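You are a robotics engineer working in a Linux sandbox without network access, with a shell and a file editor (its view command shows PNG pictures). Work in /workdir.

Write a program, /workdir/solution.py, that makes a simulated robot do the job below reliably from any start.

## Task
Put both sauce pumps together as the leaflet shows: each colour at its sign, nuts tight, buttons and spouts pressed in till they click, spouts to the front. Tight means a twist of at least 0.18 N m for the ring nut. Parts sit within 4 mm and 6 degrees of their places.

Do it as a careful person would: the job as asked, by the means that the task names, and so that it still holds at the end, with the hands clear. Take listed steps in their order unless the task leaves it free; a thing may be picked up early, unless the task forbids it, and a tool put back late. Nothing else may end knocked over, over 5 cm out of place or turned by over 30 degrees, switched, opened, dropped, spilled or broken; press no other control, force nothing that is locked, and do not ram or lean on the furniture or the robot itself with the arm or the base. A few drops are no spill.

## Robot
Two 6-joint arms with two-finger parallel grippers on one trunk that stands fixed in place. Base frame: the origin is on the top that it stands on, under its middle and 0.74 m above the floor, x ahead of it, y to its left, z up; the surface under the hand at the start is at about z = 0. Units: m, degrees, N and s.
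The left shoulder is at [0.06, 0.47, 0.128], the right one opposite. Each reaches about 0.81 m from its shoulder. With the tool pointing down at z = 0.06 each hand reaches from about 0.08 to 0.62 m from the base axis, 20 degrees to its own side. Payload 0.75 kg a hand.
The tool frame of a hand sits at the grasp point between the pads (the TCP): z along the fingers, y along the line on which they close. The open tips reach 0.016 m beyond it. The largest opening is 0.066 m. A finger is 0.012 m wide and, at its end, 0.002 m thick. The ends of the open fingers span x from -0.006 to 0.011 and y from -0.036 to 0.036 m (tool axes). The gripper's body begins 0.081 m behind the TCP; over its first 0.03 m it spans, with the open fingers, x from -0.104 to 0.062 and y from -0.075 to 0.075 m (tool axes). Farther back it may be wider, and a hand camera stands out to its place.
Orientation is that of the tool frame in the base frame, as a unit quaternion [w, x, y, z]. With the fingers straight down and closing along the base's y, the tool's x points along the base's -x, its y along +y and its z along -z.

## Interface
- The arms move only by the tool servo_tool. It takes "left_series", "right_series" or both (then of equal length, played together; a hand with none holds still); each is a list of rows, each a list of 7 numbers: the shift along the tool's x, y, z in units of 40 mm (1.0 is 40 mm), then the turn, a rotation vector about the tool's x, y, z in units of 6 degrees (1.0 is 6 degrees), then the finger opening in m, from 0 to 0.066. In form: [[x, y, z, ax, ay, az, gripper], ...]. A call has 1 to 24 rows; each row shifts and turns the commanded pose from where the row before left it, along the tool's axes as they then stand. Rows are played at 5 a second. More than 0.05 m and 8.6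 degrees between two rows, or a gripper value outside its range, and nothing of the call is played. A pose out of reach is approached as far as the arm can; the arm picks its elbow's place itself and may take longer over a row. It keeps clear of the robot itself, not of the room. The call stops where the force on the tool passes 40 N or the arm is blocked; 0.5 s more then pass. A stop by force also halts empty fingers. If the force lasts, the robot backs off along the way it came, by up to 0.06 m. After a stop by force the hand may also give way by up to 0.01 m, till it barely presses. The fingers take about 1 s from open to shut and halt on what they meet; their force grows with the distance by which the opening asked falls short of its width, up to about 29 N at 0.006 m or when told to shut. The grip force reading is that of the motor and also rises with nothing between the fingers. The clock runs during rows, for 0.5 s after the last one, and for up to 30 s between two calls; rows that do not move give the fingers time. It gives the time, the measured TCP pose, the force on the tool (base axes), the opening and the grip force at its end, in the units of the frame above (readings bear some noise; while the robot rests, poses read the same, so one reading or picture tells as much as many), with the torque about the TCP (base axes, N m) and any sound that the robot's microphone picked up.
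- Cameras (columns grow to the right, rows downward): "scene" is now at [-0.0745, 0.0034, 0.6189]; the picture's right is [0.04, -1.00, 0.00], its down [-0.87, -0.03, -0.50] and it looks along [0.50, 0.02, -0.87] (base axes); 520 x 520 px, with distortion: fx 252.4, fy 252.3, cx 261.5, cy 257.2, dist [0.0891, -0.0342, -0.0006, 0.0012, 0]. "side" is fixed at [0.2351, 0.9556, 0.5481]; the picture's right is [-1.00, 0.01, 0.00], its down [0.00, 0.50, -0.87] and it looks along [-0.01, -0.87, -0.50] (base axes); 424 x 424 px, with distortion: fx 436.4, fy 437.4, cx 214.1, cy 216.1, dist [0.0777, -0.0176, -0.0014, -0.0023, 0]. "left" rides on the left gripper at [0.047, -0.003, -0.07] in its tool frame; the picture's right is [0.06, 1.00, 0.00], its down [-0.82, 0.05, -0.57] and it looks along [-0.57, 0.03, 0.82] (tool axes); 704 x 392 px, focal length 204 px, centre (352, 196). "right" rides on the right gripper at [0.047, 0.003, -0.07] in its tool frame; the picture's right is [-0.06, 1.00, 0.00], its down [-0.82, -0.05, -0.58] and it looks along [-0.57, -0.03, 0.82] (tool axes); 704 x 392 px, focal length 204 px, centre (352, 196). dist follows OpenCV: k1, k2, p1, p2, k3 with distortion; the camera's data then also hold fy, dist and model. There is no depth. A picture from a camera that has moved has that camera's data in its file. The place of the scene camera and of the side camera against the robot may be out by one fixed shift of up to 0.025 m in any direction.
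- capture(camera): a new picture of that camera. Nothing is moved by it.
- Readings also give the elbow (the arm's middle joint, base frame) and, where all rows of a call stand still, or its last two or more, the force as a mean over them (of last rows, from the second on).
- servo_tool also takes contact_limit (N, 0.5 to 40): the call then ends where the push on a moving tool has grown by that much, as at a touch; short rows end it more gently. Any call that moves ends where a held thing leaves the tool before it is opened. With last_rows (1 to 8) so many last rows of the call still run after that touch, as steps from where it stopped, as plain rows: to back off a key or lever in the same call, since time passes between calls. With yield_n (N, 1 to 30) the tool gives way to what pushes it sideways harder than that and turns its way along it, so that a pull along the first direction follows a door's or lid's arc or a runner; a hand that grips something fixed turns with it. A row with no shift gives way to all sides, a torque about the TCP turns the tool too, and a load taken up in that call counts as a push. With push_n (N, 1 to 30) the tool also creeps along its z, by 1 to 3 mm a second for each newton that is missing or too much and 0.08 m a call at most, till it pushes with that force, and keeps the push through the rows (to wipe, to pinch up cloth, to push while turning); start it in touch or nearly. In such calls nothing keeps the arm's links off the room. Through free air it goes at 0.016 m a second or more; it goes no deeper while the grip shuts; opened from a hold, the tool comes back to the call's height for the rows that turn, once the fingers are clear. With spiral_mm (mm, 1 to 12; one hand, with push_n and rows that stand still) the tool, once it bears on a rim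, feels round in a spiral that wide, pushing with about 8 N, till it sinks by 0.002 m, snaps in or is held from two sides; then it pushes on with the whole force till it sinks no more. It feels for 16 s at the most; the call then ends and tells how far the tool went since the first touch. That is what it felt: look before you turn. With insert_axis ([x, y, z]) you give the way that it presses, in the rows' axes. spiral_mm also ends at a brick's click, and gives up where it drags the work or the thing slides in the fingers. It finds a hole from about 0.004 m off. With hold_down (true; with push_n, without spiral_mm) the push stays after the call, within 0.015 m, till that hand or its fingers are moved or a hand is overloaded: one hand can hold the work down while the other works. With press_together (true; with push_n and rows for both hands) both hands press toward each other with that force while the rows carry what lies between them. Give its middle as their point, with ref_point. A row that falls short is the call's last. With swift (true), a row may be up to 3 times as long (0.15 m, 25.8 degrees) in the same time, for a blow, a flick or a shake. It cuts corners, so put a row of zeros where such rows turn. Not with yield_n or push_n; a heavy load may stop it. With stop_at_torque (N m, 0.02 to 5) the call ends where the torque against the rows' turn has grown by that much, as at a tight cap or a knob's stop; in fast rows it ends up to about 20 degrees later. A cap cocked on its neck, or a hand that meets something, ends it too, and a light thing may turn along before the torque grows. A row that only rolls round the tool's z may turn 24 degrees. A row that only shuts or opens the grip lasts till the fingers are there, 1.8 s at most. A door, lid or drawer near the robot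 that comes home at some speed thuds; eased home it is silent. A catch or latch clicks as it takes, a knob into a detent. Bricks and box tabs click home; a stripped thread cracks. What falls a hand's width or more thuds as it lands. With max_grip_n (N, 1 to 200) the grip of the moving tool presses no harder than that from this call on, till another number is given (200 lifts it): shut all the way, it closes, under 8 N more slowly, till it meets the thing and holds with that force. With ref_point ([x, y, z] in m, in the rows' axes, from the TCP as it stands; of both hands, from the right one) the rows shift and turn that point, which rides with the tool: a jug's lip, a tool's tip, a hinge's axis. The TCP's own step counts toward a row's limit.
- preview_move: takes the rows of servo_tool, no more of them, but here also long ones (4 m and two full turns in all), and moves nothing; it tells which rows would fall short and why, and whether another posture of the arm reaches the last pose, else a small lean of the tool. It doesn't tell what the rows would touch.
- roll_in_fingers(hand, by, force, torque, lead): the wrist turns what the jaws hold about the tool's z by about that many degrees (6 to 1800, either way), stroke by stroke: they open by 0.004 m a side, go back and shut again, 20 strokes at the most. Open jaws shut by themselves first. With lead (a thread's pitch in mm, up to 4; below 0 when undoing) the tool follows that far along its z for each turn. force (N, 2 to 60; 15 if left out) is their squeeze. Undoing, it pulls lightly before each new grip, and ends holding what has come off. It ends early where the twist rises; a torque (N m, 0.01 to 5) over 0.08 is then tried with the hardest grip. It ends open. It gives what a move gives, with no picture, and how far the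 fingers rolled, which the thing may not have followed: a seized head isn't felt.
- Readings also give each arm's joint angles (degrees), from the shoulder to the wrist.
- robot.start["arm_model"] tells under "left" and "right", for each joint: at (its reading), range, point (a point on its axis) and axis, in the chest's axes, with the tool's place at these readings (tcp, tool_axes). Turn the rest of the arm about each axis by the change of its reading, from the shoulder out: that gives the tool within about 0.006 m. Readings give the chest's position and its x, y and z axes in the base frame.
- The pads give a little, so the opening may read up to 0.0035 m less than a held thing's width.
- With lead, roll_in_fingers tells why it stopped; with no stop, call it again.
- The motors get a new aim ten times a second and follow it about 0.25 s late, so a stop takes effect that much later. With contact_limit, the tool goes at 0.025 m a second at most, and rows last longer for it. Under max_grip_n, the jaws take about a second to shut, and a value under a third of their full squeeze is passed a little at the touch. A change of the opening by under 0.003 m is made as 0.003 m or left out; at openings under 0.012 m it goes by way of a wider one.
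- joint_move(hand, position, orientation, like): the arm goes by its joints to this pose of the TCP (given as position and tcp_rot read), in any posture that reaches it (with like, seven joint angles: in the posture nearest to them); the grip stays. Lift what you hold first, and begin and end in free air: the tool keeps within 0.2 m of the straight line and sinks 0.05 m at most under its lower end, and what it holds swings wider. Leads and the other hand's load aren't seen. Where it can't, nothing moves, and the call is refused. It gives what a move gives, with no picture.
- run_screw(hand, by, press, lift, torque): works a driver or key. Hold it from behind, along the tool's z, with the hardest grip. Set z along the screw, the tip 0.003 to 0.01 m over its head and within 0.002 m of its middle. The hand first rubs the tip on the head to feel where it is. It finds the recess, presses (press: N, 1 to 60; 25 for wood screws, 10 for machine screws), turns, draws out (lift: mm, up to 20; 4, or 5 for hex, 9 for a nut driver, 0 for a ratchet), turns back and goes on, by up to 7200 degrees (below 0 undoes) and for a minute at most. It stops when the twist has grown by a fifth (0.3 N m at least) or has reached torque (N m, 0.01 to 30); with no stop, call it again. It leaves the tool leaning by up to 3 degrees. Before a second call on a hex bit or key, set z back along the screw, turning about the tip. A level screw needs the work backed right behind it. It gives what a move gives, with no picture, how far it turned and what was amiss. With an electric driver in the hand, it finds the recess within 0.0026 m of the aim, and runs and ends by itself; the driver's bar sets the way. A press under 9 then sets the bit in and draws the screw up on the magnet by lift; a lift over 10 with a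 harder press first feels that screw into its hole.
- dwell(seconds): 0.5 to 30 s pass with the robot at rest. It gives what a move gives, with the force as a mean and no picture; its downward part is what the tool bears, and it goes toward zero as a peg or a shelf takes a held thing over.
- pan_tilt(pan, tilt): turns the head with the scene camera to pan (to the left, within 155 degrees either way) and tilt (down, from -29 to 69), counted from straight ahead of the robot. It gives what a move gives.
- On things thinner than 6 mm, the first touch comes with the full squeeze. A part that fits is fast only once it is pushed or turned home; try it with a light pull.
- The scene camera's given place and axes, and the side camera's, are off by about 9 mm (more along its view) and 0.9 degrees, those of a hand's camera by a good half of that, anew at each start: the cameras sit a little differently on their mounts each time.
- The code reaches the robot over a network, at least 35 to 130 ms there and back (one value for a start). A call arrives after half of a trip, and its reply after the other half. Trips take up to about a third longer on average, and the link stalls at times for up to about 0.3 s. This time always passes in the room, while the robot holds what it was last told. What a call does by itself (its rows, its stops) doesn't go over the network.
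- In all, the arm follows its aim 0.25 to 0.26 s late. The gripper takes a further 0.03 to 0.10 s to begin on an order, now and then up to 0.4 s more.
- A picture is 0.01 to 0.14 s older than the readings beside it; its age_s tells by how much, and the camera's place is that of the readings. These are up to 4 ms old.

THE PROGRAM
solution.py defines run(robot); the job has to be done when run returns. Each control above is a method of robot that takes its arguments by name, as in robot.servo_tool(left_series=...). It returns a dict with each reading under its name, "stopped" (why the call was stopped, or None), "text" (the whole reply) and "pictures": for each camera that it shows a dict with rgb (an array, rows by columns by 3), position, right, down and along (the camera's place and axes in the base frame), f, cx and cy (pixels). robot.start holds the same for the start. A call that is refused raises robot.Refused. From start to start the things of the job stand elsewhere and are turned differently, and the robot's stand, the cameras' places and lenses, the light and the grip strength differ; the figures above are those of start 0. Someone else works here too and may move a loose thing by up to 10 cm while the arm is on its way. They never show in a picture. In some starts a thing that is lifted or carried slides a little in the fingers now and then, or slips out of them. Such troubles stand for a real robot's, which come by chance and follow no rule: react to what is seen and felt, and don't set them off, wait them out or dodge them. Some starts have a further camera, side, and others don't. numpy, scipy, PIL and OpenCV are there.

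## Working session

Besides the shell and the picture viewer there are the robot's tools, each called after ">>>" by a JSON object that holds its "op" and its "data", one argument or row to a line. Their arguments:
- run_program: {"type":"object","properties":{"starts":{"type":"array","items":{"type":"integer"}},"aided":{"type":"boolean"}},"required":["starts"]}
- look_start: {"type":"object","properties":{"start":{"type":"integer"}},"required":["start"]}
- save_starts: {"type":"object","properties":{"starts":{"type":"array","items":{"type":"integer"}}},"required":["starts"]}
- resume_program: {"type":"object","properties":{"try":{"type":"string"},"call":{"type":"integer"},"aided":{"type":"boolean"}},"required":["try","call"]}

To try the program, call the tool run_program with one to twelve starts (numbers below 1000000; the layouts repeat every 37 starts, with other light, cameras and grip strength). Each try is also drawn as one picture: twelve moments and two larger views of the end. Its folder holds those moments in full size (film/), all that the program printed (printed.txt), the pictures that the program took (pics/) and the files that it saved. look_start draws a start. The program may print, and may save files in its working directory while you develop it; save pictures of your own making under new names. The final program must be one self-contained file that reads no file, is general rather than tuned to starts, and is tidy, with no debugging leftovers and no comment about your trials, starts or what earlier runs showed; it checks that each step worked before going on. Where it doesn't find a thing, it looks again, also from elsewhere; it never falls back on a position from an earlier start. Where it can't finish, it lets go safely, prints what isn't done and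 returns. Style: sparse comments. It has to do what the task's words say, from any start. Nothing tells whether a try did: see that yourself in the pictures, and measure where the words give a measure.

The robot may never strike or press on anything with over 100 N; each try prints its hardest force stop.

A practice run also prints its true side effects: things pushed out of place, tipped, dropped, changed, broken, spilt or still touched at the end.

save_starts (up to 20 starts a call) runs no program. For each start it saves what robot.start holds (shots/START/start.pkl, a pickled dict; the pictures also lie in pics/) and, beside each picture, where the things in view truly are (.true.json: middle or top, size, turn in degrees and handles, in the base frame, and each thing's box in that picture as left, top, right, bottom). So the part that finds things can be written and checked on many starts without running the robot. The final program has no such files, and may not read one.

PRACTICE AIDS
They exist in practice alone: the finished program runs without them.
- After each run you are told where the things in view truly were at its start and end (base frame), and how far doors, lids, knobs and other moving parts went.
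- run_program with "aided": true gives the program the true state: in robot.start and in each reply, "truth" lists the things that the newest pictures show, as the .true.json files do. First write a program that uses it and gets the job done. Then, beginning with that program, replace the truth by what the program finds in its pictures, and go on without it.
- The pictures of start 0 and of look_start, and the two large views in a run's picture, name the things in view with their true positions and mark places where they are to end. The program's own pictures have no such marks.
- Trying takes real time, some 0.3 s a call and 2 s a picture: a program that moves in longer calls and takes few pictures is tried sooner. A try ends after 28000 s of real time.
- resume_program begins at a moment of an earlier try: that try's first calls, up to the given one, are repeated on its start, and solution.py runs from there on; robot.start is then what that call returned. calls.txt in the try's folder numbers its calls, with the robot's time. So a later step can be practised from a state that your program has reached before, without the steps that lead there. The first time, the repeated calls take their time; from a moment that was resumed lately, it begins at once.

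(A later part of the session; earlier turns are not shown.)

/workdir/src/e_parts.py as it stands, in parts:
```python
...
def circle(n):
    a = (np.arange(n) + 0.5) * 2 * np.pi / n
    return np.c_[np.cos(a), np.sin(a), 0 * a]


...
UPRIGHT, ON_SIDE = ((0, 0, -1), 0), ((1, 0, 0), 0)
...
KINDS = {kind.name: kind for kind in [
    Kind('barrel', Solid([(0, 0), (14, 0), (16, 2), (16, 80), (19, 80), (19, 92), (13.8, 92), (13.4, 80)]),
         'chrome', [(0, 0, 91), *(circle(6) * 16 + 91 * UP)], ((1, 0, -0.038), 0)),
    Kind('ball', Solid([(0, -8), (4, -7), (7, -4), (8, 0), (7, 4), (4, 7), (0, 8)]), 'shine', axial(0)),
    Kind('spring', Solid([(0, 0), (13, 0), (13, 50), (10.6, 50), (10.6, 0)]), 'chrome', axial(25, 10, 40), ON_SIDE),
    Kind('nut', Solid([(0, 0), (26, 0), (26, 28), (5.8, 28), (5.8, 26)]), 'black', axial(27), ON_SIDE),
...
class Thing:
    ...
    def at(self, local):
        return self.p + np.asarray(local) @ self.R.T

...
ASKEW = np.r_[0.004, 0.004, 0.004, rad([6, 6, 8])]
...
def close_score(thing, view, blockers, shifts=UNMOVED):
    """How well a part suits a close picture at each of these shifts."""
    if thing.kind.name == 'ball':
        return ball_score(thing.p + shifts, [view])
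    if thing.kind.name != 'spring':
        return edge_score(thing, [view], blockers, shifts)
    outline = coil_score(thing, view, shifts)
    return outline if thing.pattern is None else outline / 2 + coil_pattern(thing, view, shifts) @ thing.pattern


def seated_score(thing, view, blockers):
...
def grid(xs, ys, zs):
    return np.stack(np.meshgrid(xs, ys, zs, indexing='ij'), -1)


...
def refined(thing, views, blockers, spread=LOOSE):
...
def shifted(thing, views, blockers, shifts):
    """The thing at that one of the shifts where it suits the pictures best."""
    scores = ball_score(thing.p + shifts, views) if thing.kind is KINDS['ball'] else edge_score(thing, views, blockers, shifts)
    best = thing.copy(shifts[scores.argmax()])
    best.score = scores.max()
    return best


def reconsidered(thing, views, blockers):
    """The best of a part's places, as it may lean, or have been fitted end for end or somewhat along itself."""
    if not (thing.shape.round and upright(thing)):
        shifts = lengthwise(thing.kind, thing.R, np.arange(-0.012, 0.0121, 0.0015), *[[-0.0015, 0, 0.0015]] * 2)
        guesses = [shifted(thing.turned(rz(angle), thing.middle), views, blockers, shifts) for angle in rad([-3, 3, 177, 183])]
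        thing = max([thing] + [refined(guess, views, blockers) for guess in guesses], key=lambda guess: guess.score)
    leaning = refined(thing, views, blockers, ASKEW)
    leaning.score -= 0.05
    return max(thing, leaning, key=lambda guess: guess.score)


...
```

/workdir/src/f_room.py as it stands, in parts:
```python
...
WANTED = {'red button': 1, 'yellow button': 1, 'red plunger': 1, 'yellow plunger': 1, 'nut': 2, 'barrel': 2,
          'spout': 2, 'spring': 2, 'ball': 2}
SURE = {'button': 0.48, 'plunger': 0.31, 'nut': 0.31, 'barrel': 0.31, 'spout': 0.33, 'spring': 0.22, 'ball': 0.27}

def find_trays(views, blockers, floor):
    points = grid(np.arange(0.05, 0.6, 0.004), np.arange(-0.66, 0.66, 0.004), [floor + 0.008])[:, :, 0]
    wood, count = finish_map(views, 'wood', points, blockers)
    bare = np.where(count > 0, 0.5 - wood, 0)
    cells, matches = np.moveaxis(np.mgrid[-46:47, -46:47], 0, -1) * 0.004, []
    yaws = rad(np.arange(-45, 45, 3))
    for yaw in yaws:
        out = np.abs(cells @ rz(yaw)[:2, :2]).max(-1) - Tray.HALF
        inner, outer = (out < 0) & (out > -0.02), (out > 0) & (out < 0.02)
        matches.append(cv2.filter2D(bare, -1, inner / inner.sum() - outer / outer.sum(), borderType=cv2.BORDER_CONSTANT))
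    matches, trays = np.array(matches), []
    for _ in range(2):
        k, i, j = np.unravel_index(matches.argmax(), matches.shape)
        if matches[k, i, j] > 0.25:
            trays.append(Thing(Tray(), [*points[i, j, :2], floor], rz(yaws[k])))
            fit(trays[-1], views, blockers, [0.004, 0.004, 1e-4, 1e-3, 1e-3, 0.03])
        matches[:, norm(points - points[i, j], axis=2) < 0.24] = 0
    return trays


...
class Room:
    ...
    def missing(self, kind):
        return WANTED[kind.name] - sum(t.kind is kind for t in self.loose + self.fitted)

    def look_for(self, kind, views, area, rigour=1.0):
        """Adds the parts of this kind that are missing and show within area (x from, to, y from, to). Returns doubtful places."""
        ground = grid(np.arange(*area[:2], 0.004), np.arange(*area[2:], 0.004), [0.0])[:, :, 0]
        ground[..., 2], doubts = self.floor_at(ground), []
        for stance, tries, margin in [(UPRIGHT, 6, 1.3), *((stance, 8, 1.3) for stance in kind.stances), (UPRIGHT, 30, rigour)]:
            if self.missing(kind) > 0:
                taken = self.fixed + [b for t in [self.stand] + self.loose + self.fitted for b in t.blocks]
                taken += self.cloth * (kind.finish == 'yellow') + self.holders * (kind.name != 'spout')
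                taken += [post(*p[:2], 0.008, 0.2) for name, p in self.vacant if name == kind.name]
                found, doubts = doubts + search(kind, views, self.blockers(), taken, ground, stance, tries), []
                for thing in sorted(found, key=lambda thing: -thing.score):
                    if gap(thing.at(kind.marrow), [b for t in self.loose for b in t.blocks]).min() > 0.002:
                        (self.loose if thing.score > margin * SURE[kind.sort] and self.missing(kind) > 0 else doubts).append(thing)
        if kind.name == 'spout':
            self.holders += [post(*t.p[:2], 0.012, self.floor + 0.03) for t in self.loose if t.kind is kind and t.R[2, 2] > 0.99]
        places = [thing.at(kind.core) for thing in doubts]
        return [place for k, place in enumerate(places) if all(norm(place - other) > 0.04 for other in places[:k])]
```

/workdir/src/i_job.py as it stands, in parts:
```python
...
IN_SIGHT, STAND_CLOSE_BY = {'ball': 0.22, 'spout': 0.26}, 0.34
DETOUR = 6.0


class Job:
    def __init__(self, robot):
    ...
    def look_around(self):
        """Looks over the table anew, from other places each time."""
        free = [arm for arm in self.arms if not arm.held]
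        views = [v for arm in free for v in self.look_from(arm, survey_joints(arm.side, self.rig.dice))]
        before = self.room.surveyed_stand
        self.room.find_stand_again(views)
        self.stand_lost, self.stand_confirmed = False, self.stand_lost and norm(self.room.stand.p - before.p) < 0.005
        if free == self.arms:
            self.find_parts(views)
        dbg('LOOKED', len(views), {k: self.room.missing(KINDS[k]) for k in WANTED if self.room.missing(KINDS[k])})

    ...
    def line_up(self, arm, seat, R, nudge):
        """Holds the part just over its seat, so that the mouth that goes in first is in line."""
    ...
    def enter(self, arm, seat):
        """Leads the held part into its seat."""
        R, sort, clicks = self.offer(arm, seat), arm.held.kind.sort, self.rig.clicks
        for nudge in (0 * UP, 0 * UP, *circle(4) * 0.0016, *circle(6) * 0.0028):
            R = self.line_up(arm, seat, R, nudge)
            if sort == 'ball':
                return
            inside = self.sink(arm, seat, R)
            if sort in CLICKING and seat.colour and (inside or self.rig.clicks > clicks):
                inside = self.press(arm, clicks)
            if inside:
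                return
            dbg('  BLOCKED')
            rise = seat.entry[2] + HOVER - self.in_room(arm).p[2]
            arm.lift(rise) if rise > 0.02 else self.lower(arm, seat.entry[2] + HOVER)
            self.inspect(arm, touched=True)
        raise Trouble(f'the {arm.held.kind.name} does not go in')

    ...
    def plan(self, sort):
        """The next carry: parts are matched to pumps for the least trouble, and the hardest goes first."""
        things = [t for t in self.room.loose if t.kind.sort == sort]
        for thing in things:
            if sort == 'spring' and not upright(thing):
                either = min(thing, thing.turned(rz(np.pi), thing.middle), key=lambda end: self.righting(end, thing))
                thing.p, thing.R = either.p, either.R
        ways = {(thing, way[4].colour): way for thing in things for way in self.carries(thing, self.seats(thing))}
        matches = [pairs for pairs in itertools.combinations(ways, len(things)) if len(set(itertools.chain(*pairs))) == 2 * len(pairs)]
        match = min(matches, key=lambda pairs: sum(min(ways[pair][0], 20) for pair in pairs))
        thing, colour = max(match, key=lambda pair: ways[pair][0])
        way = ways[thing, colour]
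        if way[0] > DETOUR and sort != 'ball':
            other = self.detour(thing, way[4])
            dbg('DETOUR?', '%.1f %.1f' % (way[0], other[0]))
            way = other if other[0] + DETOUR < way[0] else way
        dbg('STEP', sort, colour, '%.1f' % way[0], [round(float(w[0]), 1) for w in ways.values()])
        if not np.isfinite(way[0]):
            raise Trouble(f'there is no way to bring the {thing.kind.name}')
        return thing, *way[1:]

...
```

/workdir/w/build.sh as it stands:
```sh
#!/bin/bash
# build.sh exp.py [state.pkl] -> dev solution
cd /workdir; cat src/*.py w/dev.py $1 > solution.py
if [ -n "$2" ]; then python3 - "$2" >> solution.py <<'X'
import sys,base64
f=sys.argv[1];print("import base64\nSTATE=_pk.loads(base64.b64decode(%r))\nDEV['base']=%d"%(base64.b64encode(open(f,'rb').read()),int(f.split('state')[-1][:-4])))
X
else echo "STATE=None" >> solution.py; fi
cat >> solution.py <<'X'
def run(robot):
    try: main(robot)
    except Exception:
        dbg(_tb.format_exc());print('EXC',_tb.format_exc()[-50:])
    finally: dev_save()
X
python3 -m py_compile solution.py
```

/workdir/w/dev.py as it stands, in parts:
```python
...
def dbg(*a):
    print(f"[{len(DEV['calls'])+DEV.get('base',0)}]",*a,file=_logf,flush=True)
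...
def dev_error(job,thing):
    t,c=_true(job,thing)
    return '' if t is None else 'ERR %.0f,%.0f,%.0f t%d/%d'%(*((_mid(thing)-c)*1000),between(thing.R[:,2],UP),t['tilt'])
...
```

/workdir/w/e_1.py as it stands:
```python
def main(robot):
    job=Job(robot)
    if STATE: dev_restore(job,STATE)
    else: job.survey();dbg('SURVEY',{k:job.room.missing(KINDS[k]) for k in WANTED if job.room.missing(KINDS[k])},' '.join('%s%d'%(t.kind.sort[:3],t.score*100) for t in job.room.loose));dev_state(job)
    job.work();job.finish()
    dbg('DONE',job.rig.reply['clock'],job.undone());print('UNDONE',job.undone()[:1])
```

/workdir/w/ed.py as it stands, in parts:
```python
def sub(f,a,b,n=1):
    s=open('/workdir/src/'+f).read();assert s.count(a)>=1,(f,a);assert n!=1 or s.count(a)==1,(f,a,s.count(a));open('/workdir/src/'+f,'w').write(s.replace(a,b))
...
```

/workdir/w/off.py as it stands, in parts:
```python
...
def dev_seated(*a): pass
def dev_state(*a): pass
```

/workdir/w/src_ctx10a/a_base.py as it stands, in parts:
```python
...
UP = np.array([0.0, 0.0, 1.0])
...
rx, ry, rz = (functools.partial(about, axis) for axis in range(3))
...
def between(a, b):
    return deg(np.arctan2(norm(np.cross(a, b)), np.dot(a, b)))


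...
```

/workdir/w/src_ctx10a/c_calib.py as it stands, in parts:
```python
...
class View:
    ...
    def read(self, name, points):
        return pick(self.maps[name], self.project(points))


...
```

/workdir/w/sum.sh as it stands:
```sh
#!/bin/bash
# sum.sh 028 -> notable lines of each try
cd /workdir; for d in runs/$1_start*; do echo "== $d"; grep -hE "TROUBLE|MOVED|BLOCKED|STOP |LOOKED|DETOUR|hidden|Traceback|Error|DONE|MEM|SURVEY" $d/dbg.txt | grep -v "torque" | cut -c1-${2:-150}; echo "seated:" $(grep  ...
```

View /workdir/w/a.png

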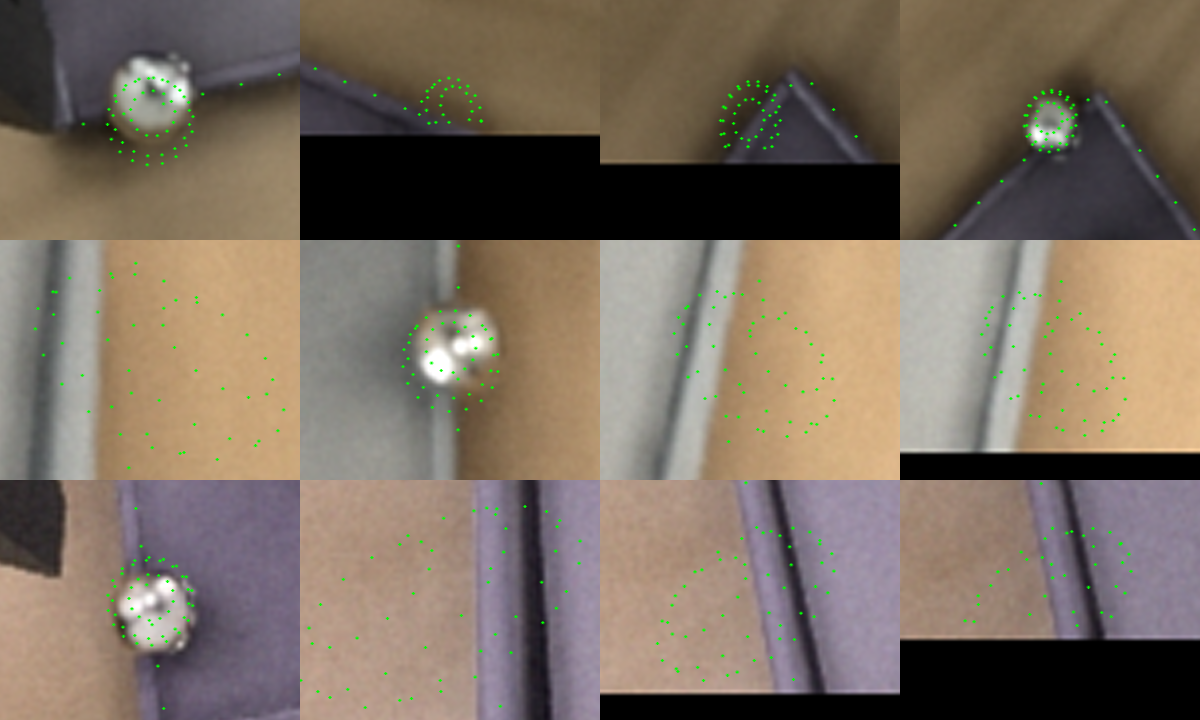

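```bash
cd /workdir; export OMP_NUM_THREADS=1; python3 - <<'X'
exec(open('/workdir/w/ed.py').read())
sub('e_parts.py','''    leaning = refined(thing, views, blockers, ASKEW)
    leaning.score -= 0.05
    return max(thing, leaning, key=lambda guess: guess.score)
''','''    if thing.kind.name == 'ball':
        shifts = grid(*[np.arange(-0.012, 0.0121, 0.002)] * 2, [0.003, 0.006, 0.009, 0.011]).reshape(-1, 3)
        perched = refined(shifted(thing, views, blockers, shifts), views, blockers)
    else:
        perched = refined(thing, views, blockers, ASKEW)
    perched.score -= 0.04
    return max(thing, perched, key=lambda guess: guess.score)
''')
sub('e_parts.py',"as it may lean, or have been fitted","as it may perch on something, or have been fitted")
sub('i_job.py',"""        for nudge in (0 * UP, 0 * UP, *circle(4) * 0.0016, *circle(6) * 0.0028):
            R = self.line_up(arm, seat, R, nudge)
""","""        for nudge in NUDGES @ rz(np.arctan2(R[1, 0], R[0, 0])).T:
            R = self.line_up(arm, seat, R, nudge)
""")
sub('i_job.py',"DETOUR = 6.0\n","""DETOUR = 6.0
# Places to try at a seat; x is along the camera's line of sight.
NUDGES = np.vstack([np.array([[0, 0, 0], [0, 0, 0], [1, 0, 0], [-1, 0, 0], [0, 1, 0], [0, -1, 0]]) * 0.0015, circle(8) * 0.0027])
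""")
sub('i_job.py',"""        if not np.isfinite(way[0]):
            raise""","""        if not np.isfinite(way[0]):
            self.room.vacant += [(thing.kind.name, thing.at(thing.kind.core))] * (not plain(thing))
            raise""")
sub('f_room.py',"def find_trays(","""def plain(thing):
    return thing.score > 1.3 * SURE[thing.kind.sort]


def find_trays(""")
sub('f_room.py',"for stance, tries, margin in [(UPRIGHT, 6, 1.3), *((stance, 8, 1.3) for stance in kind.stances), (UPRIGHT, 30, rigour)]:",
"for stance, tries, last in [(UPRIGHT, 6, False), *((stance, 8, False) for stance in kind.stances), (UPRIGHT, 30, True)]:")
sub('f_room.py',"""                        (self.loose if thing.score > margin * SURE[kind.sort] and self.missing(kind) > 0 else doubts).append(thing)""",
"""                        likely = plain(thing) or last and thing.score > rigour * SURE[kind.sort]
                        (self.loose if likely and self.missing(kind) > 0 else doubts).append(thing)""")
sub('i_job.py',"dbg('LOOKED', len(views), {k: self.room.missing(KINDS[k]) for k in WANTED if self.room.missing(KINDS[k])})","dbg('LOOKED', len(views), {k: self.room.missing(KINDS[k]) for k in WANTED if self.room.missing(KINDS[k])}, dev_loose(self))")
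X
cat >> w/dev.py <<'X'
def dev_loose(job):
    return ' '.join('%s%d'%(t.kind.sort[:3],t.score*100)+('' if t.R[2,2]>.99 else '(t%d %s %s)'%(between(t.R[:,2],UP),np.round(t.p*1000),dev_error(job,t))) for t in job.room.loose)
X
sed -i 's/^def dev_state(\*a): pass/def dev_state(*a): pass\ndef dev_loose(*a): return ""/' w/off.py
(python3 w/t26.py 034_start18 034_start12 034_start35 034_start29 032_start35 028_start2 030_start14 009_start34 030_start16 > w/o1.txt 2>&1 &); python3 w/t26.py 028_start4 029_start25 030_start31 032_start19 034_start20 034_start11 009_start29 032_start17 > w/o2.txt 2>&1; while pgrep -f w/t26.py >/dev/null; do sleep 3; done; cat w/o1.txt w/o2.txt | cut -c1-220
```

```text
034_start18 2 but69 but75 plu61 plu58 nut58 nut53 bar65 bar62 spo53 spo48 spr56 spr40 bal60 bal59 {} 15s
034_start12 2 but71 but76 plu55 plu61 nut61 nut49 bar62 bar61 spo49 spo45 spr48 spr42 bal56 bal49 {} 15s
034_start35 2 but76 but71 plu52 plu62 nut65 nut49 bar62 bar57 spo51 spo47 spr47 spr41 bal50 bal38 {} 15s
034_start29 2 but76 but70 plu49 plu34 nut64 nut48 bar60 bar60 spo50 spo50 spr43 spr42 bal51 bal42 {} 24s
032_start35 2 but76 but72 plu53 plu62 nut64 nut50 bar62 bar57 spo51 spo49 spr45 spr44 bal55 bal36 {} 16s
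028_start2 2 but68 but76 plu59 plu56 nut53 nut49 bar73 bar65 spo56 spo44 spr49 spr26 bal62 bal39 {} 24s
030_start14 2 but73 but73 plu58 plu61 nut60 nut52 bar66 bar59 spo53 spo45 spr45 spr34 bal61 bal49 {} 23s
009_start34 2 but64 but71 plu54 plu55 nut57 nut43 bar65 bar60 spo49 spo43 spr47 spr36 bal61 bal45 {} 18s
030_start16 2 but68 but79 plu62 plu62 nut53 nut52 bar66 bar54 spo51 spo43 spr47 spr39 bal49(!496,0) bal47 {} 16s
028_start4 2 but67 but69 plu63 plu62 nut58 nut57 bar68 bar62 spo57 spo50 spr48 spr41 bal57 bal52 {} 18s
029_start25 2 but69 but76 plu63 plu60 nut62 nut59 bar73 bar67 spo47 spo44 spr54 spr43 bal64 bal54 {} 15s
030_start31 2 but66 but75 plu63 plu62 nut61 nut55 bar71 bar57 spo52 spo39 spr50 spr34 bal60 bal45 {} 69s
032_start19 2 but71 but78 plu53 plu61 nut57 nut47 bar65 bar45 spo54 spo47 spr52 spr42 bal61 bal49 {} 21s
034_start20 2 but69 but70 plu53 plu60 nut55 nut50 bar65 bar62 spo56 spo47 spr51 spr37 bal61 bal52 {} 19s
034_start11 2 but72 but74 plu59 plu58 nut63 nut54 bar70 bar64 spo56 spo48 spr41 spr40 bal59 bal56 {} 18s
009_start29 2 but77 but71 plu52 plu39 nut64 nut48 bar59 bar57 spo48 spo47 spr43 spr42 bal44 bal54 {} 28s
032_start17 2 but77 but70 plu55 plu62 nut64 nut54 bar64 bar57 spo51 spo48 spr43 spr40 bal55 bal50 {} 17s
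```

```bash
cd /workdir; bash w/build.sh w/e_1.py
```

```text
(no output)
```

>>> {"op": "run_program", "data": {
  "starts": [21,22,23,27,28,30,66],
  "aided": true
}}

```text
start 21: the program ran to its end; ended at 1136 s after 598 calls; force stops 1, the hardest at 40 N; side effects: none; picture: runs/035_start21/film.png
truly, at the start (base frame, m): sauce stand middle [0.341, -0.088, 0.071], turned -89.0 degrees; pump barrel middle [0.352, 0.204, 0.054], turned -178.0 degrees; valve ball middle [0.239, -0.008, 0.008], turned 144.0 degrees; pump spring middle [0.303, 0.344, 0.025], turned 27.0 degrees; red plunger middle [0.426, -0.368, 0.04], turned -108.0 degrees; pump barrel middle [0.418, -0.315, 0.054], turned -98.0 degrees; valve ball middle [0.327, -0.351, 0.016], turned -153.0 degrees; pump spring middle [0.373, -0.368, 0.033], turned 126.0 degrees; yellow plunger middle [0.368, 0.344, 0.032], turned 68.0 degrees; ring nut middle [0.292, 0.276, 0.022], turned -88.0 degrees; red pump button middle [0.272, 0.186, 0.022], turned 35.0 degrees; spout middle [0.393, 0.117, 0.044], turned -88.0 degrees; ring nut middle [0.28, -0.295, 0.022], turned 77.0 degrees; yellow pump button middle [0.262, -0.389, 0.022], turned -30.0 degrees; spout middle [0.362, -0.484, 0.044], turned -98.0 degrees; grey parts tray middle [0.35, 0.204, 0.015], turned -88.0 degrees
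truly, at the end (base frame, m): sauce stand middle [0.341, -0.088, 0.071], turned -89.0 degrees; pump barrel middle [0.355, -0.028, 0.107], turned 166.0 degrees; valve ball middle [0.355, -0.028, 0.073], turned 95.0 degrees; pump spring middle [0.354, -0.028, 0.096], turned 29.0 degrees; red plunger middle [0.355, -0.028, 0.153], turned -69.0 degrees; pump barrel middle [0.356, -0.147, 0.107], turned -91.0 degrees; valve ball middle [0.356, -0.147, 0.073], turned -86.0 degrees; pump spring middle [0.357, -0.148, 0.096], turned 148.0 degrees; yellow plunger middle [0.356, -0.148, 0.153], turned 100.0 degrees; ring nut middle [0.355, -0.028, 0.143], turned -75.0 degrees; red pump button middle [0.355, -0.028, 0.188], turned 132.0 degrees; spout middle [0.263, -0.028, 0.162], turned -91.0 degrees; ring nut middle [0.356, -0.148, 0.143], turned -161.0 degrees; yellow pump button middle [0.356, -0.148, 0.188], turned -8.0 degrees; spout middle [0.264, -0.15, 0.162], turned -87.0 degrees; purple parts tray middle [0.336, -0.391, 0.015], turned -98.0 degrees
UNDONE []

start 22: the program ran to its end; ended at 1202 s after 644 calls; force stops 0; side effects: none; picture: runs/035_start22/film.png
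truly, at the start (base frame, m): sauce stand middle [0.211, 0.031, 0.071], turned -164.0 degrees; pump barrel middle [0.421, 0.435, 0.054], turned -91.0 degrees; valve ball middle [0.233, 0.33, 0.019], turned 6.0 degrees; pump spring middle [0.357, 0.342, 0.033], turned 57.0 degrees; red plunger middle [0.282, -0.319, 0.04], turned -76.0 degrees; pump barrel middle [0.425, -0.155, 0.054], turned -100.0 degrees; valve ball middle [0.343, -0.282, 0.016], turned 133.0 degrees; pump spring middle [0.342, -0.155, 0.033], turned -179.0 degrees; yellow plunger middle [0.451, 0.363, 0.04], turned 139.0 degrees; ring nut middle [0.296, 0.424, 0.022], turned -91.0 degrees; red pump button middle [0.298, 0.316, 0.022], turned -150.0 degrees; spout middle [0.387, 0.26, 0.044], turned -91.0 degrees; ring nut middle [0.284, -0.129, 0.022], turned 94.0 degrees; yellow pump button middle [0.287, -0.223, 0.022], turned -100.0 degrees; spout middle [0.365, -0.324, 0.044], turned -99.0 degrees; grey parts tray middle [0.349, 0.348, 0.015], turned -91.0 degrees
truly, at the end (base frame, m): sauce stand middle [0.211, 0.031, 0.071], turned -164.0 degrees; pump barrel middle [0.273, 0.034, 0.107], turned -128.0 degrees; valve ball middle [0.273, 0.034, 0.073], turned 54.0 degrees; pump spring middle [0.272, 0.033, 0.096], turned 9.0 degrees; red plunger middle [0.272, 0.034, 0.153], turned 5.0 degrees; pump barrel middle [0.157, -0.001, 0.107], turned -46.0 degrees; pump spring middle [0.158, 0.0, 0.096], turned -108.0 degrees; yellow plunger middle [0.157, -0.001, 0.153], turned 78.0 degrees; ring nut middle [0.272, 0.033, 0.143], turned -93.0 degrees; red pump button middle [0.272, 0.034, 0.188], turned 179.0 degrees; spout middle [0.246, 0.121, 0.162], turned -163.0 degrees; ring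 nut middle [0.157, -0.001, 0.143], turned 83.0 degrees; yellow pump button middle [0.157, -0.001, 0.188], turned -92.0 degrees; spout middle [0.131, 0.088, 0.162], turned -164.0 degrees; grey parts tray middle [0.349, 0.349, 0.015], turned -91.0 degrees; purple parts tray middle [0.341, -0.23, 0.015], turned -100.0 degrees
Trying again: the barrel has left the fingers
UNDONE []

start 23: the program ran to its end; ended at 1116 s after 576 calls; force stops 0; side effects: none; picture: runs/035_start23/film.png
truly, at the start (base frame, m): sauce stand middle [0.221, -0.02, 0.071], turned 134.0 degrees; pump barrel middle [0.37, 0.347, 0.054], turned -160.0 degrees; valve ball middle [0.441, 0.338, 0.016], turned -157.0 degrees; pump spring middle [0.443, 0.229, 0.033], turned -62.0 degrees; red plunger middle [0.353, -0.219, 0.04], turned 2.0 degrees; pump barrel middle [0.421, -0.276, 0.054], turned 180.0 degrees; valve ball middle [0.347, -0.34, 0.016], turned 178.0 degrees; pump spring middle [0.352, -0.281, 0.033], turned -64.0 degrees; yellow plunger middle [0.362, 0.276, 0.04], turned -160.0 degrees; ring nut middle [0.271, 0.326, 0.022], turned -61.0 degrees; red pump button middle [0.285, 0.258, 0.022], turned -90.0 degrees; spout middle [0.379, 0.172, 0.044], turned -90.0 degrees; ring nut middle [0.294, -0.235, 0.022], turned -89.0 degrees; yellow pump button middle [0.295, -0.312, 0.022], turned -89.0 degrees; spout middle [0.391, -0.397, 0.044], turned -89.0 degrees; grey parts tray middle [0.34, 0.26, 0.015], turned -90.0 degrees
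truly, at the end (base frame, m): sauce stand middle [0.221, -0.02, 0.071], turned 134.0 degrees; pump barrel middle [0.169, 0.013, 0.107], turned 118.0 degrees; valve ball middle [0.169, 0.013, 0.073], turned 128.0 degrees; pump spring middle [0.169, 0.013, 0.096], turned -49.0 degrees; red plunger middle [0.251, -0.073, 0.153], turned 31.0 degrees; pump barrel middle [0.251, -0.073, 0.107], turned -135.0 degrees; pump spring middle [0.251, -0.073, 0.096], turned -54.0 degrees; yellow plunger middle [0.168, 0.013, 0.153], turned 156.0 degrees; ring nut middle [0.168, 0.014, 0.143], turned -115.0 degrees; red pump button middle [0.251, -0.073, 0.188], turned -101.0 degrees; spout middle [0.235, 0.077, 0.162], turned 133.0 degrees; ring nut middle [0.251, -0.073, 0.143], turned -99.0 degrees; yellow pump button middle [0.168, 0.013, 0.188], turned -29.0 degrees; spout middle [0.317, -0.009, 0.162], turned 136.0 degrees; purple parts tray middle [0.35, -0.309, 0.015], turned -89.0 degrees; grey parts tray middle [0.34, 0.26, 0.015], turned -90.0 degrees
Trying again: the seat is out of reach
UNDONE []

start 27: the program ran to its end; ended at 1088 s after 564 calls; force stops 0; side effects: none; picture: runs/035_start27/film.png
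truly, at the start (base frame, m): sauce stand middle [0.228, 0.117, 0.071], turned 8.0 degrees; pump barrel middle [0.402, 0.457, 0.054], turned -63.0 degrees; valve ball middle [0.183, 0.309, 0.019], turned -168.0 degrees; pump spring middle [0.361, 0.403, 0.033], turned 19.0 degrees; red plunger middle [0.304, -0.255, 0.04], turned 177.0 degrees; pump barrel middle [0.399, -0.178, 0.054], turned 36.0 degrees; valve ball middle [0.165, -0.263, 0.016], turned -151.0 degrees; pump spring middle [0.326, -0.189, 0.033], turned -134.0 degrees; yellow plunger middle [0.312, 0.365, 0.04], turned 136.0 degrees; ring nut middle [0.249, 0.438, 0.022], turned -90.0 degrees; red pump button middle [0.23, 0.357, 0.022], turned 119.0 degrees; spout middle [0.343, 0.275, 0.044], turned -90.0 degrees; ring nut middle [0.254, -0.123, 0.022], turned -104.0 degrees; yellow pump button middle [0.236, -0.215, 0.022], turned -78.0 degrees; spout middle [0.308, -0.303, 0.044], turned -104.0 degrees; sauce pump leaflet middle [0.547, 0.434, 0.133], turned -88.0 degrees
truly, at the end (base frame, m): sauce stand middle [0.228, 0.117, 0.071], turned 8.0 degrees; pump barrel middle [0.285, 0.14, 0.107], turned -109.0 degrees; valve ball middle [0.285, 0.14, 0.073], turned 37.0 degrees; pump spring middle [0.286, 0.14, 0.096], turned -36.0 degrees; red plunger middle [0.166, 0.124, 0.153], turned -25.0 degrees; pump barrel middle [0.166, 0.123, 0.107], turned 65.0 degrees; valve ball middle [0.166, 0.123, 0.073], turned 119.0 degrees; pump spring middle [0.166, 0.124, 0.096], turned -125.0 degrees; yellow plunger middle [0.285, 0.14, 0.153], turned 106.0 degrees; ring nut middle [0.167, 0.123, 0.143], turned 114.0 degrees; red pump button middle [0.166, 0.124, 0.188], turned 59.0 degrees; spout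 middle [0.299, 0.049, 0.162], turned 8.0 degrees; ring nut middle [0.286, 0.14, 0.143], turned -113.0 degrees; yellow pump button middle [0.285, 0.14, 0.188], turned 34.0 degrees; spout middle [0.179, 0.032, 0.162], turned 8.0 degrees; grey parts tray middle [0.303, 0.364, 0.015], turned -90.0 degrees
UNDONE []

start 28: the program ran to its end; ended at 1193 s after 595 calls; force stops 0; side effects: none; picture: runs/035_start28/film.png
truly, at the start (base frame, m): sauce stand middle [0.243, -0.015, 0.071], turned 146.0 degrees; pump barrel middle [0.363, 0.276, 0.054], turned -2.0 degrees; valve ball middle [0.205, 0.217, 0.008], turned 21.0 degrees; pump spring middle [0.205, 0.333, 0.025], turned -142.0 degrees; red plunger middle [0.405, -0.504, 0.01], turned 3.0 degrees; pump barrel middle [0.408, -0.267, 0.054], turned 117.0 degrees; valve ball middle [0.078, -0.27, 0.008], turned -82.0 degrees; pump spring middle [0.349, -0.23, 0.033], turned -77.0 degrees; yellow plunger middle [0.252, 0.168, 0.04], turned -66.0 degrees; ring nut middle [0.285, 0.335, 0.022], turned -90.0 degrees; red pump button middle [0.27, 0.253, 0.022], turned 124.0 degrees; spout middle [0.379, 0.172, 0.044], turned -90.0 degrees; ring nut middle [0.285, -0.235, 0.022], turned -90.0 degrees; yellow pump button middle [0.285, -0.327, 0.022], turned -174.0 degrees; spout middle [0.38, -0.398, 0.044], turned -90.0 degrees; grey parts tray middle [0.34, 0.26, 0.015], turned -90.0 degrees
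truly, at the end (base frame, m): sauce stand middle [0.243, -0.014, 0.071], turned 146.0 degrees; pump barrel middle [0.185, 0.007, 0.107], turned -68.0 degrees; valve ball middle [0.185, 0.007, 0.073], turned -62.0 degrees; pump spring middle [0.185, 0.006, 0.096], turned 112.0 degrees; red plunger middle [0.284, -0.06, 0.153], turned -90.0 degrees; pump barrel middle [0.284, -0.061, 0.107], turned 147.0 degrees; yellow plunger middle [0.185, 0.006, 0.153], turned -51.0 degrees; ring nut middle [0.185, 0.007, 0.143], turned -21.0 degrees; red pump button middle [0.284, -0.06, 0.188], turned 79.0 degrees; spout middle [0.335, 0.016, 0.162], turned 147.0 degrees; ring nut middle [0.284, -0.061, 0.143], turned -80.0 degrees; yellow pump button middle [0.185, 0.006, 0.188], turned -129.0 degrees; spout middle [0.236, 0.083, 0.162], turned 146.0 degrees; purple parts tray middle [0.34, -0.31, 0.015], turned -90.0 degrees; grey parts tray middle [0.34, 0.26, 0.015], turned -90.0 degrees; sauce pump leaflet middle [0.588, 0.363, 0.133], turned -88.0 degrees
UNDONE []

start 30: the program ran to its end; ended at 1486 s after 748 calls; force stops 0; side effects: none; picture: runs/035_start30/film.png
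truly, at the start (base frame, m): sauce stand middle [0.216, -0.036, 0.071], turned -169.0 degrees; pump barrel middle [0.415, 0.32, 0.054], turned 2.0 degrees; valve ball middle [0.462, 0.055, 0.008], turned -25.0 degrees; pump spring middle [0.305, 0.209, 0.033], turned 176.0 degrees; red plunger middle [0.519, -0.151, 0.01], turned -30.0 degrees; pump barrel middle [0.359, -0.213, 0.054], turned 133.0 degrees; valve ball middle [0.211, -0.191, 0.008], turned -79.0 degrees; pump spring middle [0.385, -0.444, 0.025], turned 112.0 degrees; yellow plunger middle [0.359, 0.294, 0.04], turned -137.0 degrees; ring nut middle [0.283, 0.357, 0.022], turned -87.0 degrees; red pump button middle [0.287, 0.28, 0.022], turned -87.0 degrees; spout middle [0.386, 0.199, 0.044], turned -87.0 degrees; ring nut middle [0.274, -0.224, 0.022], turned -104.0 degrees; yellow pump button middle [0.285, -0.312, 0.022], turned -90.0 degrees; spout middle [0.379, -0.398, 0.043], turned -90.0 degrees; grey parts tray middle [0.342, 0.285, 0.015], turned -87.0 degrees
truly, at the end (base frame, m): sauce stand middle [0.216, -0.036, 0.071], turned -169.0 degrees; pump barrel middle [0.159, -0.062, 0.107], turned -52.0 degrees; pump spring middle [0.16, -0.061, 0.096], turned 121.0 degrees; red plunger middle [0.277, -0.039, 0.153], turned -145.0 degrees; pump barrel middle [0.277, -0.039, 0.107], turned 28.0 degrees; valve ball middle [0.277, -0.039, 0.073], turned -18.0 degrees; pump spring middle [0.277, -0.039, 0.096], turned -98.0 degrees; yellow plunger middle [0.16, -0.062, 0.153], turned 171.0 degrees; ring nut middle [0.16, -0.062, 0.143], turned -104.0 degrees; red pump button middle [0.277, -0.039, 0.188], turned -113.0 degrees; spout middle [0.26, 0.051, 0.162], turned -170.0 degrees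; ring nut middle [0.277, -0.039, 0.143], turned -152.0 degrees; yellow pump button middle [0.16, -0.062, 0.188], turned -70.0 degrees; spout middle [0.142, 0.028, 0.162], turned -169.0 degrees; purple parts tray middle [0.34, -0.31, 0.015], turned -90.0 degrees; grey parts tray middle [0.342, 0.285, 0.015], turned -87.0 degrees
Trying again: the arm was stopped on its way
UNDONE []

start 66: the program ran to its end; ended at 1688 s after 992 calls; force stops 0; side effects: none; picture: runs/035_start66/film.png
truly, at the start (base frame, m): sauce stand middle [0.231, 0.035, 0.071], turned 8.0 degrees; pump barrel middle [0.387, 0.379, 0.054], turned -134.0 degrees; valve ball middle [0.371, 0.28, 0.016], turned -46.0 degrees; pump spring middle [0.445, 0.262, 0.033], turned 32.0 degrees; red plunger middle [0.205, -0.152, 0.032], turned 87.0 degrees; pump barrel middle [0.369, -0.205, 0.054], turned 5.0 degrees; valve ball middle [0.433, -0.39, 0.008], turned -143.0 degrees; pump spring middle [0.444, -0.216, 0.033], turned 70.0 degrees; yellow plunger middle [0.244, 0.382, 0.041], turned 84.0 degrees; ring nut middle [0.299, 0.342, 0.022], turned 90.0 degrees; red pump button middle [0.293, 0.282, 0.022], turned -90.0 degrees; spout middle [0.387, 0.197, 0.044], turned -90.0 degrees; ring nut middle [0.298, -0.191, 0.022], turned -86.0 degrees; yellow pump button middle [0.304, -0.268, 0.022], turned -86.0 degrees; spout middle [0.405, -0.347, 0.044], turned -86.0 degrees; grey parts tray middle [0.348, 0.285, 0.015], turned -90.0 degrees
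truly, at the end (base frame, m): sauce stand middle [0.231, 0.035, 0.071], turned 8.0 degrees; pump barrel middle [0.289, 0.059, 0.107], turned 140.0 degrees; valve ball middle [0.289, 0.059, 0.073], turned -82.0 degrees; pump spring middle [0.289, 0.06, 0.096], turned 46.0 degrees; pump barrel middle [0.17, 0.041, 0.107], turned 41.0 degrees; pump spring middle [0.17, 0.041, 0.096], turned 110.0 degrees; yellow plunger middle [0.288, 0.059, 0.153], turned 34.0 degrees; ring nut middle [0.288, 0.059, 0.143], turned 7.0 degrees; red pump button middle [0.17, 0.041, 0.188], turned -157.0 degrees; spout middle [0.183, -0.05, 0.162], turned 8.0 degrees; ring nut middle [0.17, 0.041, 0.143], turned -103.0 degrees; yellow pump button middle [0.288, 0.059, 0.188], turned -63.0 degrees; spout middle [0.302, -0.032, 0.162], turned 8.0 degrees; grey parts tray middle [0.347, 0.285, 0.015], turned -90.0 degrees; purple parts tray middle [0.359, -0.262, 0.015], turned -86.0 degrees; sauce pump leaflet middle [0.605, 0.403, 0.133], turned -93.0 degrees
Trying again: the yellow plunger does not go in
Trying again: the yellow plunger does not go in
Trying again: the nut is not where it was
UNDONE []
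```

```bash
cd /workdir; bash w/sum.sh 035 130 | grep -v -E "^stand min|MEM"
```

```text
== runs/035_start21
[74] SURVEY {} but69 but76 plu56 plu43 nut65 nut47 bar70 bar61 spo52 spo41 spr50 spr41 bal61 bal54
[233]   stand hidden 30
[504] DETOUR? inf 1.6
[579]   in hand MOVED [-0.06 -0.47  5.21] [-0.09  0.17 -0.02] score 0.37 width 9.5 ERR 5,-1,0 t1/8
[589]   STOP servo_tool stopped in row 2 (right hand): the force on the tool passed its limit at 40 N (the readings are from after
[598] DONE 1136.4 []
seated: bar2.36 bar2.43 bal1.99 bal1.88 spr1.28 spr3.50 plu1.72 plu1.53 nut2.24 nut2.44 but2.15 but2.30 spo1.46 spo2.04
== runs/035_start22
[74] SURVEY {} but73 but80 plu62 plu58 nut60 nut57 bar69 bar55 spo56 spo48 spr51 spr36 bal64 bal49
[84]   STOP servo_tool stopped in row 6 (left hand): the held thing left the tool; the commanded pose is now the measured one
[84] TROUBLE the barrel has left the fingers
[162] LOOKED 34 {} but71 but76 plu59 plu59 nut61 nut55 bar69 bar55 spo55 spo45 spr52 spr38 bal63 bal45
[644] DONE 1201.8 []
seated: bar2.38 bar2.50 bal1.87 bal1.66 spr3.41 spr3.10 plu1.57 plu1.94 nut2.37 nut2.30 but1.95 but2.33 spo1.85 spo2.41
== runs/035_start23
[74] SURVEY {} but72 but78 plu61 plu61 nut59 nut49 bar71 bar56 spo52 spo45 spr49 spr37 bal62 bal50
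[452]   in hand MOVED [-2.04 -0.09  2.58] [-0.   -5.67  0.  ] score 0.33 width 36.0 ERR 2,-1,0 t6/2
[452] TROUBLE the seat is out of reach
[527]   in hand MOVED [-0.17 -0.51 18.99] [-0.05 -0.07  0.54] score 0.32 width 9.5 ERR 0,1,-20 t0/3
[576] DONE 1116.2 []
seated: bar2.50 bar2.29 bal1.98 bal1.83 spr3.67 spr2.89 plu1.99 plu1.82 nut2.52 nut2.25 but2.20 but2.34 spo1.61 spo1.79
== runs/035_start27
[74] SURVEY {} but68 but60 plu61 plu55 nut56 nut52 bar65 bar56 spo59 spo43 spr52 spr34 bal51 bal49
[478]   stand hidden 13
[564] DONE 1087.9 []
seated: bar2.14 bar2.33 bal1.47 bal1.98 spr3.03 spr2.90 plu1.35 plu2.09 nut2.27 nut2.34 but2.20 but1.55 spo2.09 spo1.69
== runs/035_start28
[74] SURVEY {} but72 but77 plu59 plu63 nut58 nut48 bar68 bar62 spo51 spo46 spr47 spr46 bal60 bal48
[206] DETOUR? inf 7.8
[595] DONE 1193.0 []
seated: bar2.50 bar2.22 bal1.92 bal1.65 spr4.62 spr2.45 plu2.06 plu1.68 nut2.15 nut2.44 but2.41 but2.28 spo1.96 spo1.89
== runs/035_start30
[74] SURVEY {} but65 but70 plu56 plu58 nut55 nut52 bar61 bar49 spo50 spo44 spr37 spr35 bal50 bal45
[111]   in hand MOVED [ 0.07  0.43 15.27] [-0.12  0.07  0.01] score 0.46 width 35.7 ERR -2,0,1 t0/1
[112]   STOP servo_tool stopped in row 14 (right hand): the held thing left the tool; the commanded pose is now the measured one
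[112] TROUBLE the arm was stopped on its way
[213] LOOKED 34 {} but63 but67 plu59(t97 [ 496. -175.   12.] ERR 0,-1,-2 t97/99) plu60 nut57 nut53 spo48 spo44 spr33 spr31 bal51 b
[213] DETOUR? inf 2.8
[253]   in hand MOVED [3.5  1.31 4.78] [-0.79  3.23  0.56] score 0.44 width 36.0 ERR -1,-2,-4 t5/2
[348] DETOUR? inf 30.5
[367] DETOUR? 10.9 2.7
[748] DONE 1485.9 []
seated: bar2.24 bar2.38 bal1.42 bal1.23 spr3.60 spr2.90 plu1.61 plu1.20 nut2.06 nut2.01 but2.17 but1.97 spo2.11 spo2.27
== runs/035_start66
[74] SURVEY {} but70 but77 plu54 plu32 nut56 nut53 bar69 bar56 spo52 spo42 spr44 spr39 bal58 bal49
[230]   BLOCKED
[242]   BLOCKED
[251]   BLOCKED
[268]   BLOCKED
[277]   BLOCKED
[290]   BLOCKED
[302]   BLOCKED
[311]   BLOCKED
[321]   BLOCKED
[330]   BLOCKED
[332]   in hand MOVED [0.83 0.21 5.2 ] [-0.06  0.33  0.04] score 0.29 width 8.6 ERR -6,-3,-5 t3/11
[343]   BLOCKED
[349]   in hand MOVED [1.16 0.86 0.12] [-0.26  1.01  0.12] score 0.27 width 8.6 ERR -5,-1,0 t1/11
[357]   BLOCKED
[366]   BLOCKED
[377]   BLOCKED
[379] TROUBLE the yellow plunger does not go in
[389]   BLOCKED
[399]   BLOCKED
[415]   BLOCKED
[433]   BLOCKED
[445]   BLOCKED
[454]   BLOCKED
[472]   BLOCKED
[482]   BLOCKED
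[492]   BLOCKED
[500]   BLOCKED
[509]   BLOCKED
[522]   BLOCKED
[531]   BLOCKED
[546]   BLOCKED
[548] TROUBLE the yellow plunger does not go in
[604] TROUBLE the nut is not where it was
[678] LOOKED 32 {} but60 but79 nut63 nut56 spo55 spo43
[992] DONE 1688.4 []
seated: bar2.36 bar2.41 bal1.62 bal1.93 spr4.24 spr4.80 plu1.61 plu1.79 nut2.37 nut2.31 but2.31 but2.10 spo2.28 spo2.07
```

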